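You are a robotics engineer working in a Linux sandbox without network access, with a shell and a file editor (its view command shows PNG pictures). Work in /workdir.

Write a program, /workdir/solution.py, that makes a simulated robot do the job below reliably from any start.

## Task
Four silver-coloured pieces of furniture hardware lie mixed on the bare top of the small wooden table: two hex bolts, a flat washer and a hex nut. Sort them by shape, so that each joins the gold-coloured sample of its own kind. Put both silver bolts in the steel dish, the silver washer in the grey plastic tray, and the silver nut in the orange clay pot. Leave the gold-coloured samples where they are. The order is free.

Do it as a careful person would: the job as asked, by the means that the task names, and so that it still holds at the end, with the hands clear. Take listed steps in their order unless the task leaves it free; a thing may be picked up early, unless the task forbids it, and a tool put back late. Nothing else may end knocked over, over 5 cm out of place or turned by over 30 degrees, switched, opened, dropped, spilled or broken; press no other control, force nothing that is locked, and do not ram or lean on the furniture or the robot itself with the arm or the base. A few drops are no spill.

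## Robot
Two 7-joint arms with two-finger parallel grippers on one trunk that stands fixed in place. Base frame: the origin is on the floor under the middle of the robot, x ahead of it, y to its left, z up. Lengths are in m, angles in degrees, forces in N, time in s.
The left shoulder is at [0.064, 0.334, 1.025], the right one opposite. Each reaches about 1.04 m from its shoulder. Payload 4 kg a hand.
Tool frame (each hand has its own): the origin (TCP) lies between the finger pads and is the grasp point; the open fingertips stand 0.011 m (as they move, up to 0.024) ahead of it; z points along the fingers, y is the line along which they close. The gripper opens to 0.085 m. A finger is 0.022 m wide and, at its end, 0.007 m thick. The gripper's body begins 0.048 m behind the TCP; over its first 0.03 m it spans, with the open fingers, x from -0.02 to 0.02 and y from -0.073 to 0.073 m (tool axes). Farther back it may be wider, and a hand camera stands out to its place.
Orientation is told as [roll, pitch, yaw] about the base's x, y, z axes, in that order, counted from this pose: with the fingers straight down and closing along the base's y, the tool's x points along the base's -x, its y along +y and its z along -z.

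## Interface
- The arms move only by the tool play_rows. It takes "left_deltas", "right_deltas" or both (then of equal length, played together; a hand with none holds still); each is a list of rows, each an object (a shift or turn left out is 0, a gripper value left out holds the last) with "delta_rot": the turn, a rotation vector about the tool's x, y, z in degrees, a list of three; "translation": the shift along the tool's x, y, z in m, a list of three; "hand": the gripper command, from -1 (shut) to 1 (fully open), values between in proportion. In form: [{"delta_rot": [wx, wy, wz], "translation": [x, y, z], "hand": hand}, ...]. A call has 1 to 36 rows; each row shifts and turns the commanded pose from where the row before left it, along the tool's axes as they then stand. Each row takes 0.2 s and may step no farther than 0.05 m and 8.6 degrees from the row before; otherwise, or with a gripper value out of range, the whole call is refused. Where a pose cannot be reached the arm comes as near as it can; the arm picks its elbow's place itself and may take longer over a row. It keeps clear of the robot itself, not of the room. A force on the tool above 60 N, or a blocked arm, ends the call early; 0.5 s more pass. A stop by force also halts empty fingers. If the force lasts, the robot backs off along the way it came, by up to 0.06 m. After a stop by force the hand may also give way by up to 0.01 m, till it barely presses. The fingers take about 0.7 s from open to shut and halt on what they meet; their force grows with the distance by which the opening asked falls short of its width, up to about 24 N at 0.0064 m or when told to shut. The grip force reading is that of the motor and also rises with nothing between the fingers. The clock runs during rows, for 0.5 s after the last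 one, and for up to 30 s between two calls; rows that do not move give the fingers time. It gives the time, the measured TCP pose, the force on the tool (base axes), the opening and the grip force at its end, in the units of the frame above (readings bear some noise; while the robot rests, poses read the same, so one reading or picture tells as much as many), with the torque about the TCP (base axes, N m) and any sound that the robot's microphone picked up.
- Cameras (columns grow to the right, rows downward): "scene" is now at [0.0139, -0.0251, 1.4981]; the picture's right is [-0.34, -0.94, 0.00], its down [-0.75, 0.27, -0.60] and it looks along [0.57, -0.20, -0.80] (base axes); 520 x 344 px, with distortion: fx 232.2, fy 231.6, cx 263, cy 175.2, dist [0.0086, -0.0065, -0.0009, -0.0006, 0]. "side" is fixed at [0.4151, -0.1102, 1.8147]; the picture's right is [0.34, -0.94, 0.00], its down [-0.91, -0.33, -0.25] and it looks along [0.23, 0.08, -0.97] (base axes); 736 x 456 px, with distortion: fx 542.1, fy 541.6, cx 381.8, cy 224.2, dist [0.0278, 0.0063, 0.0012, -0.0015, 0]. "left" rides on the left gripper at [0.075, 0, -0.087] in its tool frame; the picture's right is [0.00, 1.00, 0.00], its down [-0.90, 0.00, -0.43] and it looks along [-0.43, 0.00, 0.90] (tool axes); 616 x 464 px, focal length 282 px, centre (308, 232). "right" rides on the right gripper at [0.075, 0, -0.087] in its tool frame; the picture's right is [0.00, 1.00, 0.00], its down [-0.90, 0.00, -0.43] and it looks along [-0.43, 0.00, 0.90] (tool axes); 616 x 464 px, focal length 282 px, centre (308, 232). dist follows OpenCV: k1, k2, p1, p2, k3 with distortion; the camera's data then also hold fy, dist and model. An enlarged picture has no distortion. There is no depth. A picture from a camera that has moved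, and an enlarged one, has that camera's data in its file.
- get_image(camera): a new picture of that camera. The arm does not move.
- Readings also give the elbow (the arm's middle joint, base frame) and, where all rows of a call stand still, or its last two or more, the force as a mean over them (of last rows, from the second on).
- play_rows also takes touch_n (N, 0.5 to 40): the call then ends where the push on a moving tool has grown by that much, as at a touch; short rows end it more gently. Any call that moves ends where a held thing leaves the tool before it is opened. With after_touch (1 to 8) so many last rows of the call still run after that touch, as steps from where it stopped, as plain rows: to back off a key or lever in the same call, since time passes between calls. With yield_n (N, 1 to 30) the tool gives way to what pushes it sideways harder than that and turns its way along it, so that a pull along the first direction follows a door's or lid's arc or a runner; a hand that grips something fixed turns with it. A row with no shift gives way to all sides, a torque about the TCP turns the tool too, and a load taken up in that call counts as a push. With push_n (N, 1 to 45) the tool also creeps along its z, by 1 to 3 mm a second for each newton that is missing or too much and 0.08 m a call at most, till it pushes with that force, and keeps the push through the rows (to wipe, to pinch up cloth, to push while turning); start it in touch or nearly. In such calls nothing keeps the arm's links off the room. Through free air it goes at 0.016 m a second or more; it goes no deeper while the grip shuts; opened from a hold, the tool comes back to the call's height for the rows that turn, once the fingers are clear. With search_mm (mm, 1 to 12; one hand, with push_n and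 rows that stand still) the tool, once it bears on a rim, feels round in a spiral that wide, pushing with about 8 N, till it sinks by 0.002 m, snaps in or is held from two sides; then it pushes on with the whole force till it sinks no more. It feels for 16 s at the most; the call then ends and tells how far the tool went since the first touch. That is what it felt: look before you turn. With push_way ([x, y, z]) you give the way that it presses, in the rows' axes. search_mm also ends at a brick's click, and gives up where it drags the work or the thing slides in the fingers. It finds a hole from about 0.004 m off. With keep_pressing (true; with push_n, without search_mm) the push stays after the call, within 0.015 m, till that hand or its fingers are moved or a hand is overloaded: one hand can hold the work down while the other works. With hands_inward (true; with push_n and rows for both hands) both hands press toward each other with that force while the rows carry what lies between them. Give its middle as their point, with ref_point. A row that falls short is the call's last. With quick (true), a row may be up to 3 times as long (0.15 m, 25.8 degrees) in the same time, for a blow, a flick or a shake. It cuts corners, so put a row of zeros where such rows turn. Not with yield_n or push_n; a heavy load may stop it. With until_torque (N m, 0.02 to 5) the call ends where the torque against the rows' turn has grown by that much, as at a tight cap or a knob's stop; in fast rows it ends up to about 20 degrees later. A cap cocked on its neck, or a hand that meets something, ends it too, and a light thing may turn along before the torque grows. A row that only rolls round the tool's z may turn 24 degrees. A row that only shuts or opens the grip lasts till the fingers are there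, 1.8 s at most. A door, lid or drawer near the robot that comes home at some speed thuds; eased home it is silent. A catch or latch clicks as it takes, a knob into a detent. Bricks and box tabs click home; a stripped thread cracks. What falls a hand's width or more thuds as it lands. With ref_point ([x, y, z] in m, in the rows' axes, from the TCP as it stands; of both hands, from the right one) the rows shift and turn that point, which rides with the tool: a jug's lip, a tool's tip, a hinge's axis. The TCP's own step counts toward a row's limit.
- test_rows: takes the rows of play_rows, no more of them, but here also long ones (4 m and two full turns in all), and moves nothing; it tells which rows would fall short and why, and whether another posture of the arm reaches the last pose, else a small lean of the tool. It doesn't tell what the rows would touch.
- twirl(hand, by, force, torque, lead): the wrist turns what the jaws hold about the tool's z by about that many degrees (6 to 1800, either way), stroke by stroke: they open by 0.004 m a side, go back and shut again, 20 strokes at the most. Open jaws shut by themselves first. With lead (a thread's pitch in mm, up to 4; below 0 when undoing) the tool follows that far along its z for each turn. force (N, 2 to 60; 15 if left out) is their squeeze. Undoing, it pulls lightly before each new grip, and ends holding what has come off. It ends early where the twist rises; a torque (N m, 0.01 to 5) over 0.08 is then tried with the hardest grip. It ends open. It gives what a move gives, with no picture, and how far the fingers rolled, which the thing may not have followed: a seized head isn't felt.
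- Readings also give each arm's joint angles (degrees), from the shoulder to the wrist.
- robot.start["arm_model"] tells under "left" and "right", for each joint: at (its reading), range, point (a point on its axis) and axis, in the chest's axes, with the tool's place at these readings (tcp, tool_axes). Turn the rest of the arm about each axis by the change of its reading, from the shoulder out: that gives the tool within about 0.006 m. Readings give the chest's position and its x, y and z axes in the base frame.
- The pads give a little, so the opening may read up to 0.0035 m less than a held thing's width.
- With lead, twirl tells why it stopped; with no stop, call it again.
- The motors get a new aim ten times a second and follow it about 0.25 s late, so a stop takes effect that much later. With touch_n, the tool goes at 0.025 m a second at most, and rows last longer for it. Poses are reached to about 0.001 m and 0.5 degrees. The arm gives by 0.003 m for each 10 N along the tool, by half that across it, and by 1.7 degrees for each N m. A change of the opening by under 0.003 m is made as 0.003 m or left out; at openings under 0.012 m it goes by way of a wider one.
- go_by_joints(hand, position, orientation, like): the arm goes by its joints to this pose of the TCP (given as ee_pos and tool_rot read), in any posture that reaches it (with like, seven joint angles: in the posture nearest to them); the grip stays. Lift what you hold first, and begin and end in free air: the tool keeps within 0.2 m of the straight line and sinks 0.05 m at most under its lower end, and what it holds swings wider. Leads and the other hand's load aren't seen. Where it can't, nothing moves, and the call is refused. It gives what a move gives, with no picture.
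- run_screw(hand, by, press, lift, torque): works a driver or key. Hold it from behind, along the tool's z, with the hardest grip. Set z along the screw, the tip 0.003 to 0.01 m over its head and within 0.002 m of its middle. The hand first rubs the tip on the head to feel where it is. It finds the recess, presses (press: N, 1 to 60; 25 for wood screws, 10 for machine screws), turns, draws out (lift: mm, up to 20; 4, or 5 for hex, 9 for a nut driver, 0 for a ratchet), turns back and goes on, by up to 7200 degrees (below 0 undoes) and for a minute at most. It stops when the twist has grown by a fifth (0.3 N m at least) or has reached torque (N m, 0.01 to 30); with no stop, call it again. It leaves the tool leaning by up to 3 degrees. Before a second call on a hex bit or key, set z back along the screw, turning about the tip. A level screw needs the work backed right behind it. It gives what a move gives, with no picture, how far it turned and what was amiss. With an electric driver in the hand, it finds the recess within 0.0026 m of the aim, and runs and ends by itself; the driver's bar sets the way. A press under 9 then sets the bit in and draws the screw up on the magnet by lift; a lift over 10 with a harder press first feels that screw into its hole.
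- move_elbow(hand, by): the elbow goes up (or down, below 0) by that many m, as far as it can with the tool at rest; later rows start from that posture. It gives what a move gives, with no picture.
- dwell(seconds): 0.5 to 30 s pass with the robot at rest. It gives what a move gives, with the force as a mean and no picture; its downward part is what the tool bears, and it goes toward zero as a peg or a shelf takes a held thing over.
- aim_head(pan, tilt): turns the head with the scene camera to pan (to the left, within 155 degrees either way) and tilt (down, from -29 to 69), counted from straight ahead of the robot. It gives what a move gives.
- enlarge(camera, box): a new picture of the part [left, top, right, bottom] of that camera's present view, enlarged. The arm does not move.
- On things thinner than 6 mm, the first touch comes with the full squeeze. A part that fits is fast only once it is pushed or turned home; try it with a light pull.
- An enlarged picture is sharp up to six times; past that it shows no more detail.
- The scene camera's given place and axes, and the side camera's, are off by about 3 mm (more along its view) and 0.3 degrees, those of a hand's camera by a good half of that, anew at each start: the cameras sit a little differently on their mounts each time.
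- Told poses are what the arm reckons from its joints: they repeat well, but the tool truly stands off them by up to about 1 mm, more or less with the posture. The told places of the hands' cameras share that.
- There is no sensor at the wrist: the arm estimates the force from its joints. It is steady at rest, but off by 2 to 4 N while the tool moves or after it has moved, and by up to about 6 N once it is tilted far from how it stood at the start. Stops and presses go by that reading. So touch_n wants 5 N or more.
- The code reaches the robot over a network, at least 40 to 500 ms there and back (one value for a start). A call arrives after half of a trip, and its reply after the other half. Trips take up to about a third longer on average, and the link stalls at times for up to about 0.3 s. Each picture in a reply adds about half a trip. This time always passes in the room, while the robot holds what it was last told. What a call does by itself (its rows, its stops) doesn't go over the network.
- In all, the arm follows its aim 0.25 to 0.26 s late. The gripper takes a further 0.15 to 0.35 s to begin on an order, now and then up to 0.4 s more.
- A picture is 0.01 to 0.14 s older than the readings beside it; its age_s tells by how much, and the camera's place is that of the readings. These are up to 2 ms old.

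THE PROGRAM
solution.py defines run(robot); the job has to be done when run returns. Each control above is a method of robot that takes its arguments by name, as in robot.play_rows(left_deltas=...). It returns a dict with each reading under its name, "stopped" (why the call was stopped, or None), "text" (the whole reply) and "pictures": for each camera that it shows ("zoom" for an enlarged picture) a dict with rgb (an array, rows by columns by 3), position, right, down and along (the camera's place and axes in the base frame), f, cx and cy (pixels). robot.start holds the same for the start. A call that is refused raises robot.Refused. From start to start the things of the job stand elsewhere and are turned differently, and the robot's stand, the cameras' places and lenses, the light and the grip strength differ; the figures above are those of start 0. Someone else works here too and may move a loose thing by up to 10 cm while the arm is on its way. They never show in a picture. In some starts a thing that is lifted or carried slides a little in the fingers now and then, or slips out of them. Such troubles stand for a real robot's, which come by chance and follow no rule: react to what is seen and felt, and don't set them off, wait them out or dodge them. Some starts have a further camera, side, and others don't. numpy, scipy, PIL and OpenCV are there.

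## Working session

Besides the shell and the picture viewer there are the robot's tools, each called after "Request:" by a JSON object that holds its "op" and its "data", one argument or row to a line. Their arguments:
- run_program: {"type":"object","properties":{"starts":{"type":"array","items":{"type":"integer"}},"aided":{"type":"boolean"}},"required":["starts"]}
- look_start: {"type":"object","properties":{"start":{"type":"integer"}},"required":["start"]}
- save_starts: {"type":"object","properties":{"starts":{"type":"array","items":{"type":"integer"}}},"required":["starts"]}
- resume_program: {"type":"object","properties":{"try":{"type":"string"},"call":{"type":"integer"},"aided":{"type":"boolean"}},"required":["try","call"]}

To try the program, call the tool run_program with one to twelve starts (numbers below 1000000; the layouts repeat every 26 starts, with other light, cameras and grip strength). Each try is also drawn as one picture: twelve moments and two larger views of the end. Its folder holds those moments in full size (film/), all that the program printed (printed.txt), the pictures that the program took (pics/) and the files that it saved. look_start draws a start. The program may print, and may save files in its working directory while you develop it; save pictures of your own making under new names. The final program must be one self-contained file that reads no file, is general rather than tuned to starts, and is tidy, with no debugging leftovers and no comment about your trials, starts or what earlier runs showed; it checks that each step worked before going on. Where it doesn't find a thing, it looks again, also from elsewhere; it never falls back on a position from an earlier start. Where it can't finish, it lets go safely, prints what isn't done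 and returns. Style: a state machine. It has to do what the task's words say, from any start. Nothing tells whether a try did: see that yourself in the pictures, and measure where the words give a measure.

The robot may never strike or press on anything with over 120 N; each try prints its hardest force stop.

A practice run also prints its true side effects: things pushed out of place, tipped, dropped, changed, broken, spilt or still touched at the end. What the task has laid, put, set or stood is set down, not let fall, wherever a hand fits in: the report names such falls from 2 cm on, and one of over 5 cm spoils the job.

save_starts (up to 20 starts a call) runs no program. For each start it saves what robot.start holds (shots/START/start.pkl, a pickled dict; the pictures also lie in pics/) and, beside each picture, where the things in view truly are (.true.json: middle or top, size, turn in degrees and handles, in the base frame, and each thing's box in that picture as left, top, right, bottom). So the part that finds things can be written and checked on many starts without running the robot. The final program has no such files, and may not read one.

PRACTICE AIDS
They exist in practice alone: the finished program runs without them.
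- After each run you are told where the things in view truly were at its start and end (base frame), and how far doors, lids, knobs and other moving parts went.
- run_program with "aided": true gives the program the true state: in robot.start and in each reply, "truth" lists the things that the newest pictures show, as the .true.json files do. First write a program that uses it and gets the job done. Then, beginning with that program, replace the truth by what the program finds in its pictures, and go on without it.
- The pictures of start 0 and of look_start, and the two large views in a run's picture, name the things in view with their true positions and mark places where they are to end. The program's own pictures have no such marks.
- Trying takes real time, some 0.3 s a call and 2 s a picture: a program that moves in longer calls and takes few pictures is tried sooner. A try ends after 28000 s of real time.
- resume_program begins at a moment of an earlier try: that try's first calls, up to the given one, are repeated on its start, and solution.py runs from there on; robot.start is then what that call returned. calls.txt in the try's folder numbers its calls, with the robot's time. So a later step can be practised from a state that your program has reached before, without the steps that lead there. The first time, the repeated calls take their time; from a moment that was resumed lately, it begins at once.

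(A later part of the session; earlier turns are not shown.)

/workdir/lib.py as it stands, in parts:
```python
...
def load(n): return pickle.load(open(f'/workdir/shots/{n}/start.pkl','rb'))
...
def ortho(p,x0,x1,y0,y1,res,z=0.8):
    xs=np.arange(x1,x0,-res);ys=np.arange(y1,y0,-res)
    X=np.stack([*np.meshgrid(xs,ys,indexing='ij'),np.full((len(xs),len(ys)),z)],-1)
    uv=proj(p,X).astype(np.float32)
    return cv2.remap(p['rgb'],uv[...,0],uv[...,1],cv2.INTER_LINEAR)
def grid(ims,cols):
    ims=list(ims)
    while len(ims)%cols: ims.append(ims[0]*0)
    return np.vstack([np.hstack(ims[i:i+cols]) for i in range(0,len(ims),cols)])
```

Request:
{"op": "run_program", "data": {
  "starts": [123,124,125,126,127,128,129]
}}

```text
start 123: the program ran to its end; ended at 351 s after 180 calls; force stops 0; side effects: none; picture: runs/027_start123/film.png
truly, at the start (base frame, m): hex bolt middle [0.543, 0.357, 0.81], turned 76.0 degrees; steel parts dish middle [0.469, 0.22, 0.816], turned -90.0 degrees; hex bolt middle [0.267, 0.131, 0.808], turned -51.0 degrees; flat washer middle [0.457, 0.127, 0.801], turned -92.0 degrees; mini paint tray middle [0.499, 0.01, 0.817], turned -90.0 degrees; hex nut middle [0.43, -0.082, 0.806], turned 108.0 degrees; clay pot middle [0.469, 0.36, 0.839], turned -90.0 degrees; hex nut middle [0.469, 0.36, 0.811], turned -90.0 degrees; flat washer middle [0.539, 0.01, 0.804], turned -90.0 degrees; hex bolt middle [0.469, 0.22, 0.814], turned -90.0 degrees
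truly, at the end (base frame, m): hex bolt middle [0.492, 0.221, 0.813], turned 78.0 degrees; steel parts dish middle [0.469, 0.22, 0.816], turned -90.0 degrees; hex bolt middle [0.456, 0.228, 0.811], turned 84.0 degrees; flat washer middle [0.479, 0.009, 0.804], turned -89.0 degrees; mini paint tray middle [0.499, 0.01, 0.817], turned -90.0 degrees; hex nut middle [0.469, 0.359, 0.824], turned 60.0 degrees; clay pot middle [0.469, 0.36, 0.839], turned -90.0 degrees; hex bolt middle [0.469, 0.22, 0.814], turned -90.0 degrees
truly, parts that move: furnace service switch turns from -25 (shut) to 25 (open) degrees: 25 at the start, 25 to 25 on the way, 25 at the end
A nut is in the pot.
carry: stopped in row 19 (right hand): the held thing left the tool; the commanded pose is now the measured one
A bolt is in the dish.
carry: stopped in row 7 (right hand): the held thing left the tool; the commanded pose is now the measured one
carry: stopped in row 8 (right hand): the held thing left the tool; the commanded pose is now the measured one
inspect: no bolt is where one was seen
A washer is in the tray.
A bolt is in the dish.
Done: all four parts were seen in their vessels.

start 124: the program ran to its end; ended at 211 s after 96 calls; force stops 0; side effects: none; picture: runs/027_start124/film.png
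truly, at the start (base frame, m): hex bolt middle [0.647, 0.195, 0.81], turned -122.0 degrees; steel parts dish middle [0.683, -0.03, 0.816], turned -90.0 degrees; hex bolt middle [0.568, -0.158, 0.808], turned 155.0 degrees; flat washer middle [0.594, 0.127, 0.801], turned 133.0 degrees; mini paint tray middle [0.713, -0.24, 0.817], turned -90.0 degrees; hex nut middle [0.576, -0.036, 0.806], turned -92.0 degrees; clay pot middle [0.683, 0.11, 0.839], turned -90.0 degrees; furnace service switch middle [0.262, 0.315, 0.865], turned to 25.0 degrees (shut -25.0, open 25.0)
truly, at the end (base frame, m): hex bolt middle [0.705, -0.039, 0.814], turned -91.0 degrees; steel parts dish middle [0.683, -0.03, 0.816], turned -90.0 degrees; hex bolt middle [0.671, -0.027, 0.811], turned 88.0 degrees; flat washer middle [0.692, -0.242, 0.804], turned 131.0 degrees; mini paint tray middle [0.713, -0.24, 0.817], turned -90.0 degrees; hex nut middle [0.682, 0.106, 0.824], turned -83.0 degrees; clay pot middle [0.683, 0.109, 0.839], turned -90.0 degrees; gas alarm test key middle [0.962, -0.08, 1.23], slid to -0.0 (shut 0.0, open 0.004); hex bolt middle [0.685, -0.03, 0.814], turned -86.0 degrees
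truly, parts that move: furnace service switch turns from -25 (shut) to 25 (open) degrees: 25 at the start, 25 to 25 on the way, 25 at the end; gas alarm test key slides from 0 (shut) to 4 (open) mm: -0 at the start, -0 to -0 on the way, -0 at the end; furnace mode dial turns from 0 (shut) to 120 (open) degrees: 0 at the start, 0 to 0 on the way, 0 at the end
A bolt is in the dish.
A nut is in the pot.
A washer is in the tray.
A bolt is in the dish.
Done: all four parts were seen in their vessels.

start 125: the program ran to its end; ended at 268 s after 126 calls; force stops 0; side effects: none; picture: runs/027_start125/film.png
truly, at the start (base frame, m): hex bolt middle [0.356, 0.246, 0.81], turned 143.0 degrees; steel parts dish middle [0.53, 0.187, 0.816], turned -90.0 degrees; hex bolt middle [0.29, 0.25, 0.808], turned -37.0 degrees; flat washer middle [0.285, -0.002, 0.801], turned 23.0 degrees; mini paint tray middle [0.56, -0.023, 0.817], turned -90.0 degrees; hex nut middle [0.381, -0.07, 0.806], turned -118.0 degrees; clay pot middle [0.53, 0.327, 0.839], turned -90.0 degrees; hex nut middle [0.53, 0.327, 0.811], turned -90.0 degrees; hex bolt middle [0.53, 0.187, 0.814], turned -90.0 degrees; flat washer middle [0.6, -0.023, 0.804], turned -90.0 degrees
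truly, at the end (base frame, m): hex bolt middle [0.555, 0.185, 0.814], turned 92.0 degrees; steel parts dish middle [0.53, 0.187, 0.816], turned -90.0 degrees; hex bolt middle [0.509, 0.192, 0.812], turned 87.0 degrees; flat washer middle [0.539, -0.023, 0.804], turned 17.0 degrees; mini paint tray middle [0.56, -0.023, 0.817], turned -90.0 degrees; hex nut middle [0.524, 0.327, 0.824], turned -122.0 degrees; clay pot middle [0.529, 0.327, 0.839], turned -91.0 degrees
truly, parts that move: furnace service switch turns from -25 (shut) to 25 (open) degrees: 25 at the start, 25 to 25 on the way, 25 at the end
carry: stopped in row 8 (right hand): the held thing left the tool; the commanded pose is now the measured one
take: the nut is not where it was
A nut is in the pot.
A washer is in the tray.
A bolt is in the dish.
carry: stopped in row 8 (right hand): the held thing left the tool; the commanded pose is now the measured one
A bolt is in the dish.
Done: all four parts were seen in their vessels.

start 126: the program ran to its end; ended at 199 s after 91 calls; force stops 0; side effects: none; picture: runs/027_start126/film.png
truly, at the start (base frame, m): hex bolt middle [0.562, -0.007, 0.81], turned -169.0 degrees; steel parts dish middle [0.78, -0.096, 0.816], turned -90.0 degrees; hex bolt middle [0.576, -0.346, 0.808], turned -29.0 degrees; flat washer middle [0.565, 0.128, 0.801], turned 160.0 degrees; mini paint tray middle [0.81, -0.306, 0.817], turned -90.0 degrees; hex nut middle [0.611, -0.111, 0.806], turned -41.0 degrees; clay pot middle [0.78, 0.044, 0.839], turned -90.0 degrees; furnace service switch middle [0.262, 0.315, 0.865], turned to 25.0 degrees (shut -25.0, open 25.0)
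truly, at the end (base frame, m): hex bolt middle [0.807, -0.099, 0.814], turned -90.0 degrees; steel parts dish middle [0.78, -0.096, 0.816], turned -90.0 degrees; hex bolt middle [0.763, -0.094, 0.812], turned 94.0 degrees; flat washer middle [0.791, -0.309, 0.804], turned 166.0 degrees; mini paint tray middle [0.81, -0.306, 0.817], turned -90.0 degrees; hex nut middle [0.775, 0.038, 0.824], turned -32.0 degrees; clay pot middle [0.781, 0.042, 0.839], turned -89.0 degrees; gas alarm test key middle [0.962, -0.08, 1.23], slid to -0.0 (shut 0.0, open 0.004); hex bolt middle [0.78, -0.096, 0.814], turned -90.0 degrees
truly, parts that move: furnace service switch turns from -25 (shut) to 25 (open) degrees: 25 at the start, 25 to 25 on the way, 25 at the end; gas alarm test key slides from 0 (shut) to 4 (open) mm: -0 at the start, -0 to -0 on the way, -0 at the end; furnace mode dial turns from 0 (shut) to 120 (open) degrees: 0 at the start, 0 to 0 on the way, 0 at the end
A bolt is in the dish.
A nut is in the pot.
A bolt is in the dish.
A washer is in the tray.
Done: all four parts were seen in their vessels.

start 127: the program ran to its end; ended at 169 s after 95 calls; force stops 0; side effects: none; picture: runs/027_start127/film.png
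truly, at the start (base frame, m): hex bolt middle [0.538, -0.046, 0.81], turned 144.0 degrees; steel parts dish middle [0.78, 0.005, 0.816], turned -90.0 degrees; hex bolt middle [0.669, -0.072, 0.808], turned 153.0 degrees; flat washer middle [0.661, -0.222, 0.801], turned 24.0 degrees; mini paint tray middle [0.81, -0.205, 0.817], turned -90.0 degrees; hex nut middle [0.805, -0.329, 0.806], turned 105.0 degrees; clay pot middle [0.78, 0.145, 0.839], turned -90.0 degrees; furnace service switch middle [0.262, 0.315, 0.865], turned to 25.0 degrees (shut -25.0, open 25.0)
truly, at the end (base frame, m): hex bolt middle [0.769, 0.006, 0.813], turned 86.0 degrees; steel parts dish middle [0.78, 0.005, 0.816], turned -90.0 degrees; hex bolt middle [0.801, 0.008, 0.811], turned 95.0 degrees; flat washer middle [0.79, -0.205, 0.804], turned 23.0 degrees; mini paint tray middle [0.81, -0.205, 0.817], turned -90.0 degrees; hex nut middle [0.777, 0.137, 0.824], turned 130.0 degrees; clay pot middle [0.78, 0.145, 0.839], turned -89.0 degrees; gas alarm test key middle [0.962, -0.08, 1.23], slid to -0.0 (shut 0.0, open 0.004)
truly, parts that move: furnace service switch turns from -25 (shut) to 25 (open) degrees: 25 at the start, 25 to 25 on the way, 25 at the end; gas alarm test key slides from 0 (shut) to 4 (open) mm: -0 at the start, -0 to -0 on the way, -0 at the end
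A bolt is in the dish.
A washer is in the tray.
A bolt is in the dish.
A nut is in the pot.
Done: all four parts were seen in their vessels.

start 128: the program ran to its end; ended at 189 s after 100 calls; force stops 0; side effects: none; picture: runs/027_start128/film.png
truly, at the start (base frame, m): hex bolt middle [0.546, -0.075, 0.81], turned -64.0 degrees; steel parts dish middle [0.836, -0.03, 0.816], turned -90.0 degrees; hex bolt middle [0.595, -0.342, 0.808], turned -38.0 degrees; flat washer middle [0.783, -0.124, 0.801], turned -178.0 degrees; mini paint tray middle [0.866, -0.24, 0.817], turned -90.0 degrees; hex nut middle [0.656, -0.167, 0.806], turned -12.0 degrees; clay pot middle [0.836, 0.11, 0.839], turned -90.0 degrees; furnace service switch middle [0.262, 0.315, 0.865], turned to 25.0 degrees (shut -25.0, open 25.0)
truly, at the end (base frame, m): hex bolt middle [0.86, -0.032, 0.814], turned -82.0 degrees; steel parts dish middle [0.836, -0.03, 0.816], turned -90.0 degrees; hex bolt middle [0.819, -0.04, 0.812], turned -73.0 degrees; flat washer middle [0.847, -0.242, 0.804], turned -172.0 degrees; mini paint tray middle [0.866, -0.24, 0.817], turned -90.0 degrees; hex nut middle [0.844, 0.102, 0.824], turned 55.0 degrees; clay pot middle [0.836, 0.109, 0.839], turned -89.0 degrees; gas alarm test key middle [0.962, -0.08, 1.23], slid to -0.0 (shut 0.0, open 0.004)
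truly, parts that move: furnace service switch turns from -25 (shut) to 25 (open) degrees: 25 at the start, 25 to 25 on the way, 25 at the end; gas alarm test key slides from 0 (shut) to 4 (open) mm: -0 at the start, -0 to -0 on the way, -0 at the end
A bolt is in the dish.
A bolt is in the dish.
A nut is in the pot.
A washer is in the tray.
Done: all four parts were seen in their vessels.

start 129: the program ran to its end; ended at 185 s after 83 calls; force stops 0; side effects: none; picture: runs/027_start129/film.png
truly, at the start (base frame, m): hex bolt middle [0.569, 0.12, 0.81], turned 49.0 degrees; steel parts dish middle [0.688, -0.03, 0.816], turned -90.0 degrees; hex bolt middle [0.566, -0.28, 0.808], turned -171.0 degrees; flat washer middle [0.548, -0.114, 0.801], turned -118.0 degrees; mini paint tray middle [0.718, -0.24, 0.817], turned -90.0 degrees; hex nut middle [0.569, -0.222, 0.806], turned 47.0 degrees; clay pot middle [0.688, 0.11, 0.839], turned -90.0 degrees; furnace service switch middle [0.262, 0.315, 0.865], turned to 25.0 degrees (shut -25.0, open 25.0); flat washer middle [0.758, -0.24, 0.804], turned -90.0 degrees
truly, at the end (base frame, m): hex bolt middle [0.713, -0.03, 0.814], turned 89.0 degrees; steel parts dish middle [0.688, -0.03, 0.816], turned -90.0 degrees; hex bolt middle [0.677, -0.024, 0.811], turned 87.0 degrees; flat washer middle [0.697, -0.24, 0.804], turned -121.0 degrees; mini paint tray middle [0.718, -0.24, 0.817], turned -90.0 degrees; hex nut middle [0.686, 0.099, 0.824], turned 101.0 degrees; clay pot middle [0.688, 0.11, 0.839], turned -90.0 degrees; hex bolt middle [0.69, -0.03, 0.814], turned -86.0 degrees
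truly, parts that move: furnace service switch turns from -25 (shut) to 25 (open) degrees: 25 at the start, 25 to 25 on the way, 25 at the end; furnace mode dial turns from 0 (shut) to 120 (open) degrees: 0 at the start, 0 to 0 on the way, 0 at the end
A bolt is in the dish.
A nut is in the pot.
A washer is in the tray.
A bolt is in the dish.
Done: all four parts were seen in their vessels.
```

```bash
cd /workdir; md5sum solution.py runs/02[567]_*/solution.py | cut -c1-32 | sort | uniq -c; grep -c 'left the tool' runs/02[567]_*/printed.txt | grep -v ':0'; grep -H -E 'not properly|Not done' runs/02[567]_*/printed.txt; rm -f v/a.png; python3 - <<'E'
import cv2,glob,json,numpy as np
from lib import grid,ortho
ims=[]
dish={116:(.611,.27),117:(.773,-.03),118:(.715,-.03),119:(.67,-.03),120:(.53,.125),121:(.834,-.03),122:(.81,-.03),123:(.469,.22),124:(.683,-.03),125:(.53,.187),126:(.78,-.096),127:(.78,.005),128:(.836,-.03),129:(.688,-.03)}
for n,(x,y) in dish.items():
    f=sorted(glob.glob(f'runs/02[67]_start{n}/pics/*_right.png'))[-1]
    p=json.load(open(f[:-3]+'json')); p['rgb']=cv2.imread(f)
    im=ortho(p,x-.10,x+.16,y-.30,y+.22,.00135,.81).copy(); cv2.putText(im,f'{n}',(4,16),0,.55,(0,255,255),1); ims.append(im)
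cv2.imwrite('v/a.png',grid(ims,4))
E
```

```text
     27 e78861ec18d72bcdef98c2ef8a0f15fd
runs/025_start105/printed.txt:3
runs/025_start108/printed.txt:1
runs/025_start113/printed.txt:1
runs/025_start114/printed.txt:1
runs/025_start115/printed.txt:1
runs/026_start116/printed.txt:1
runs/027_start123/printed.txt:3
runs/027_start125/printed.txt:2
runs/025_start113/printed.txt:take: the washer is not properly between the fingers
```

View /workdir/v/a.png

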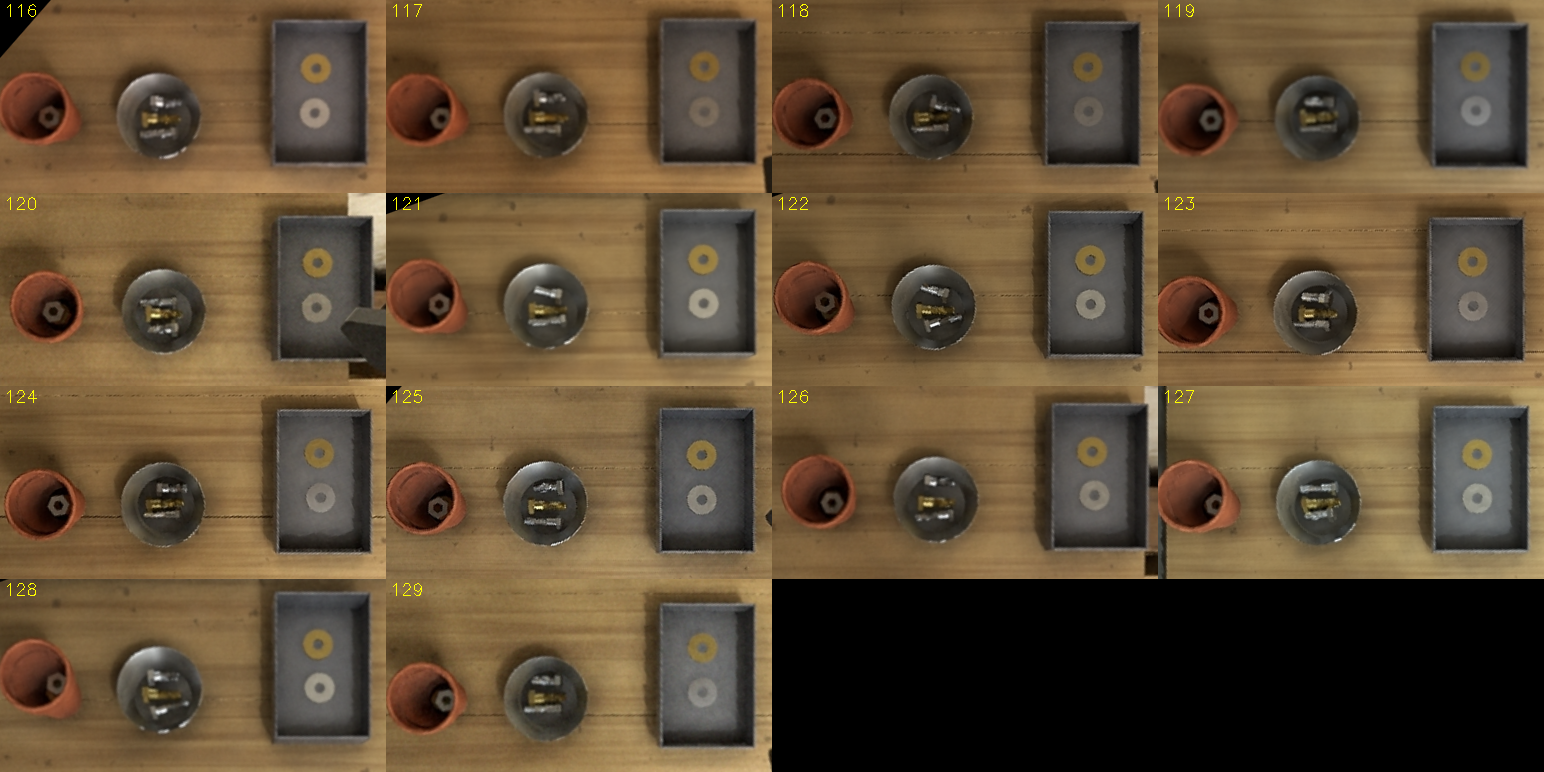

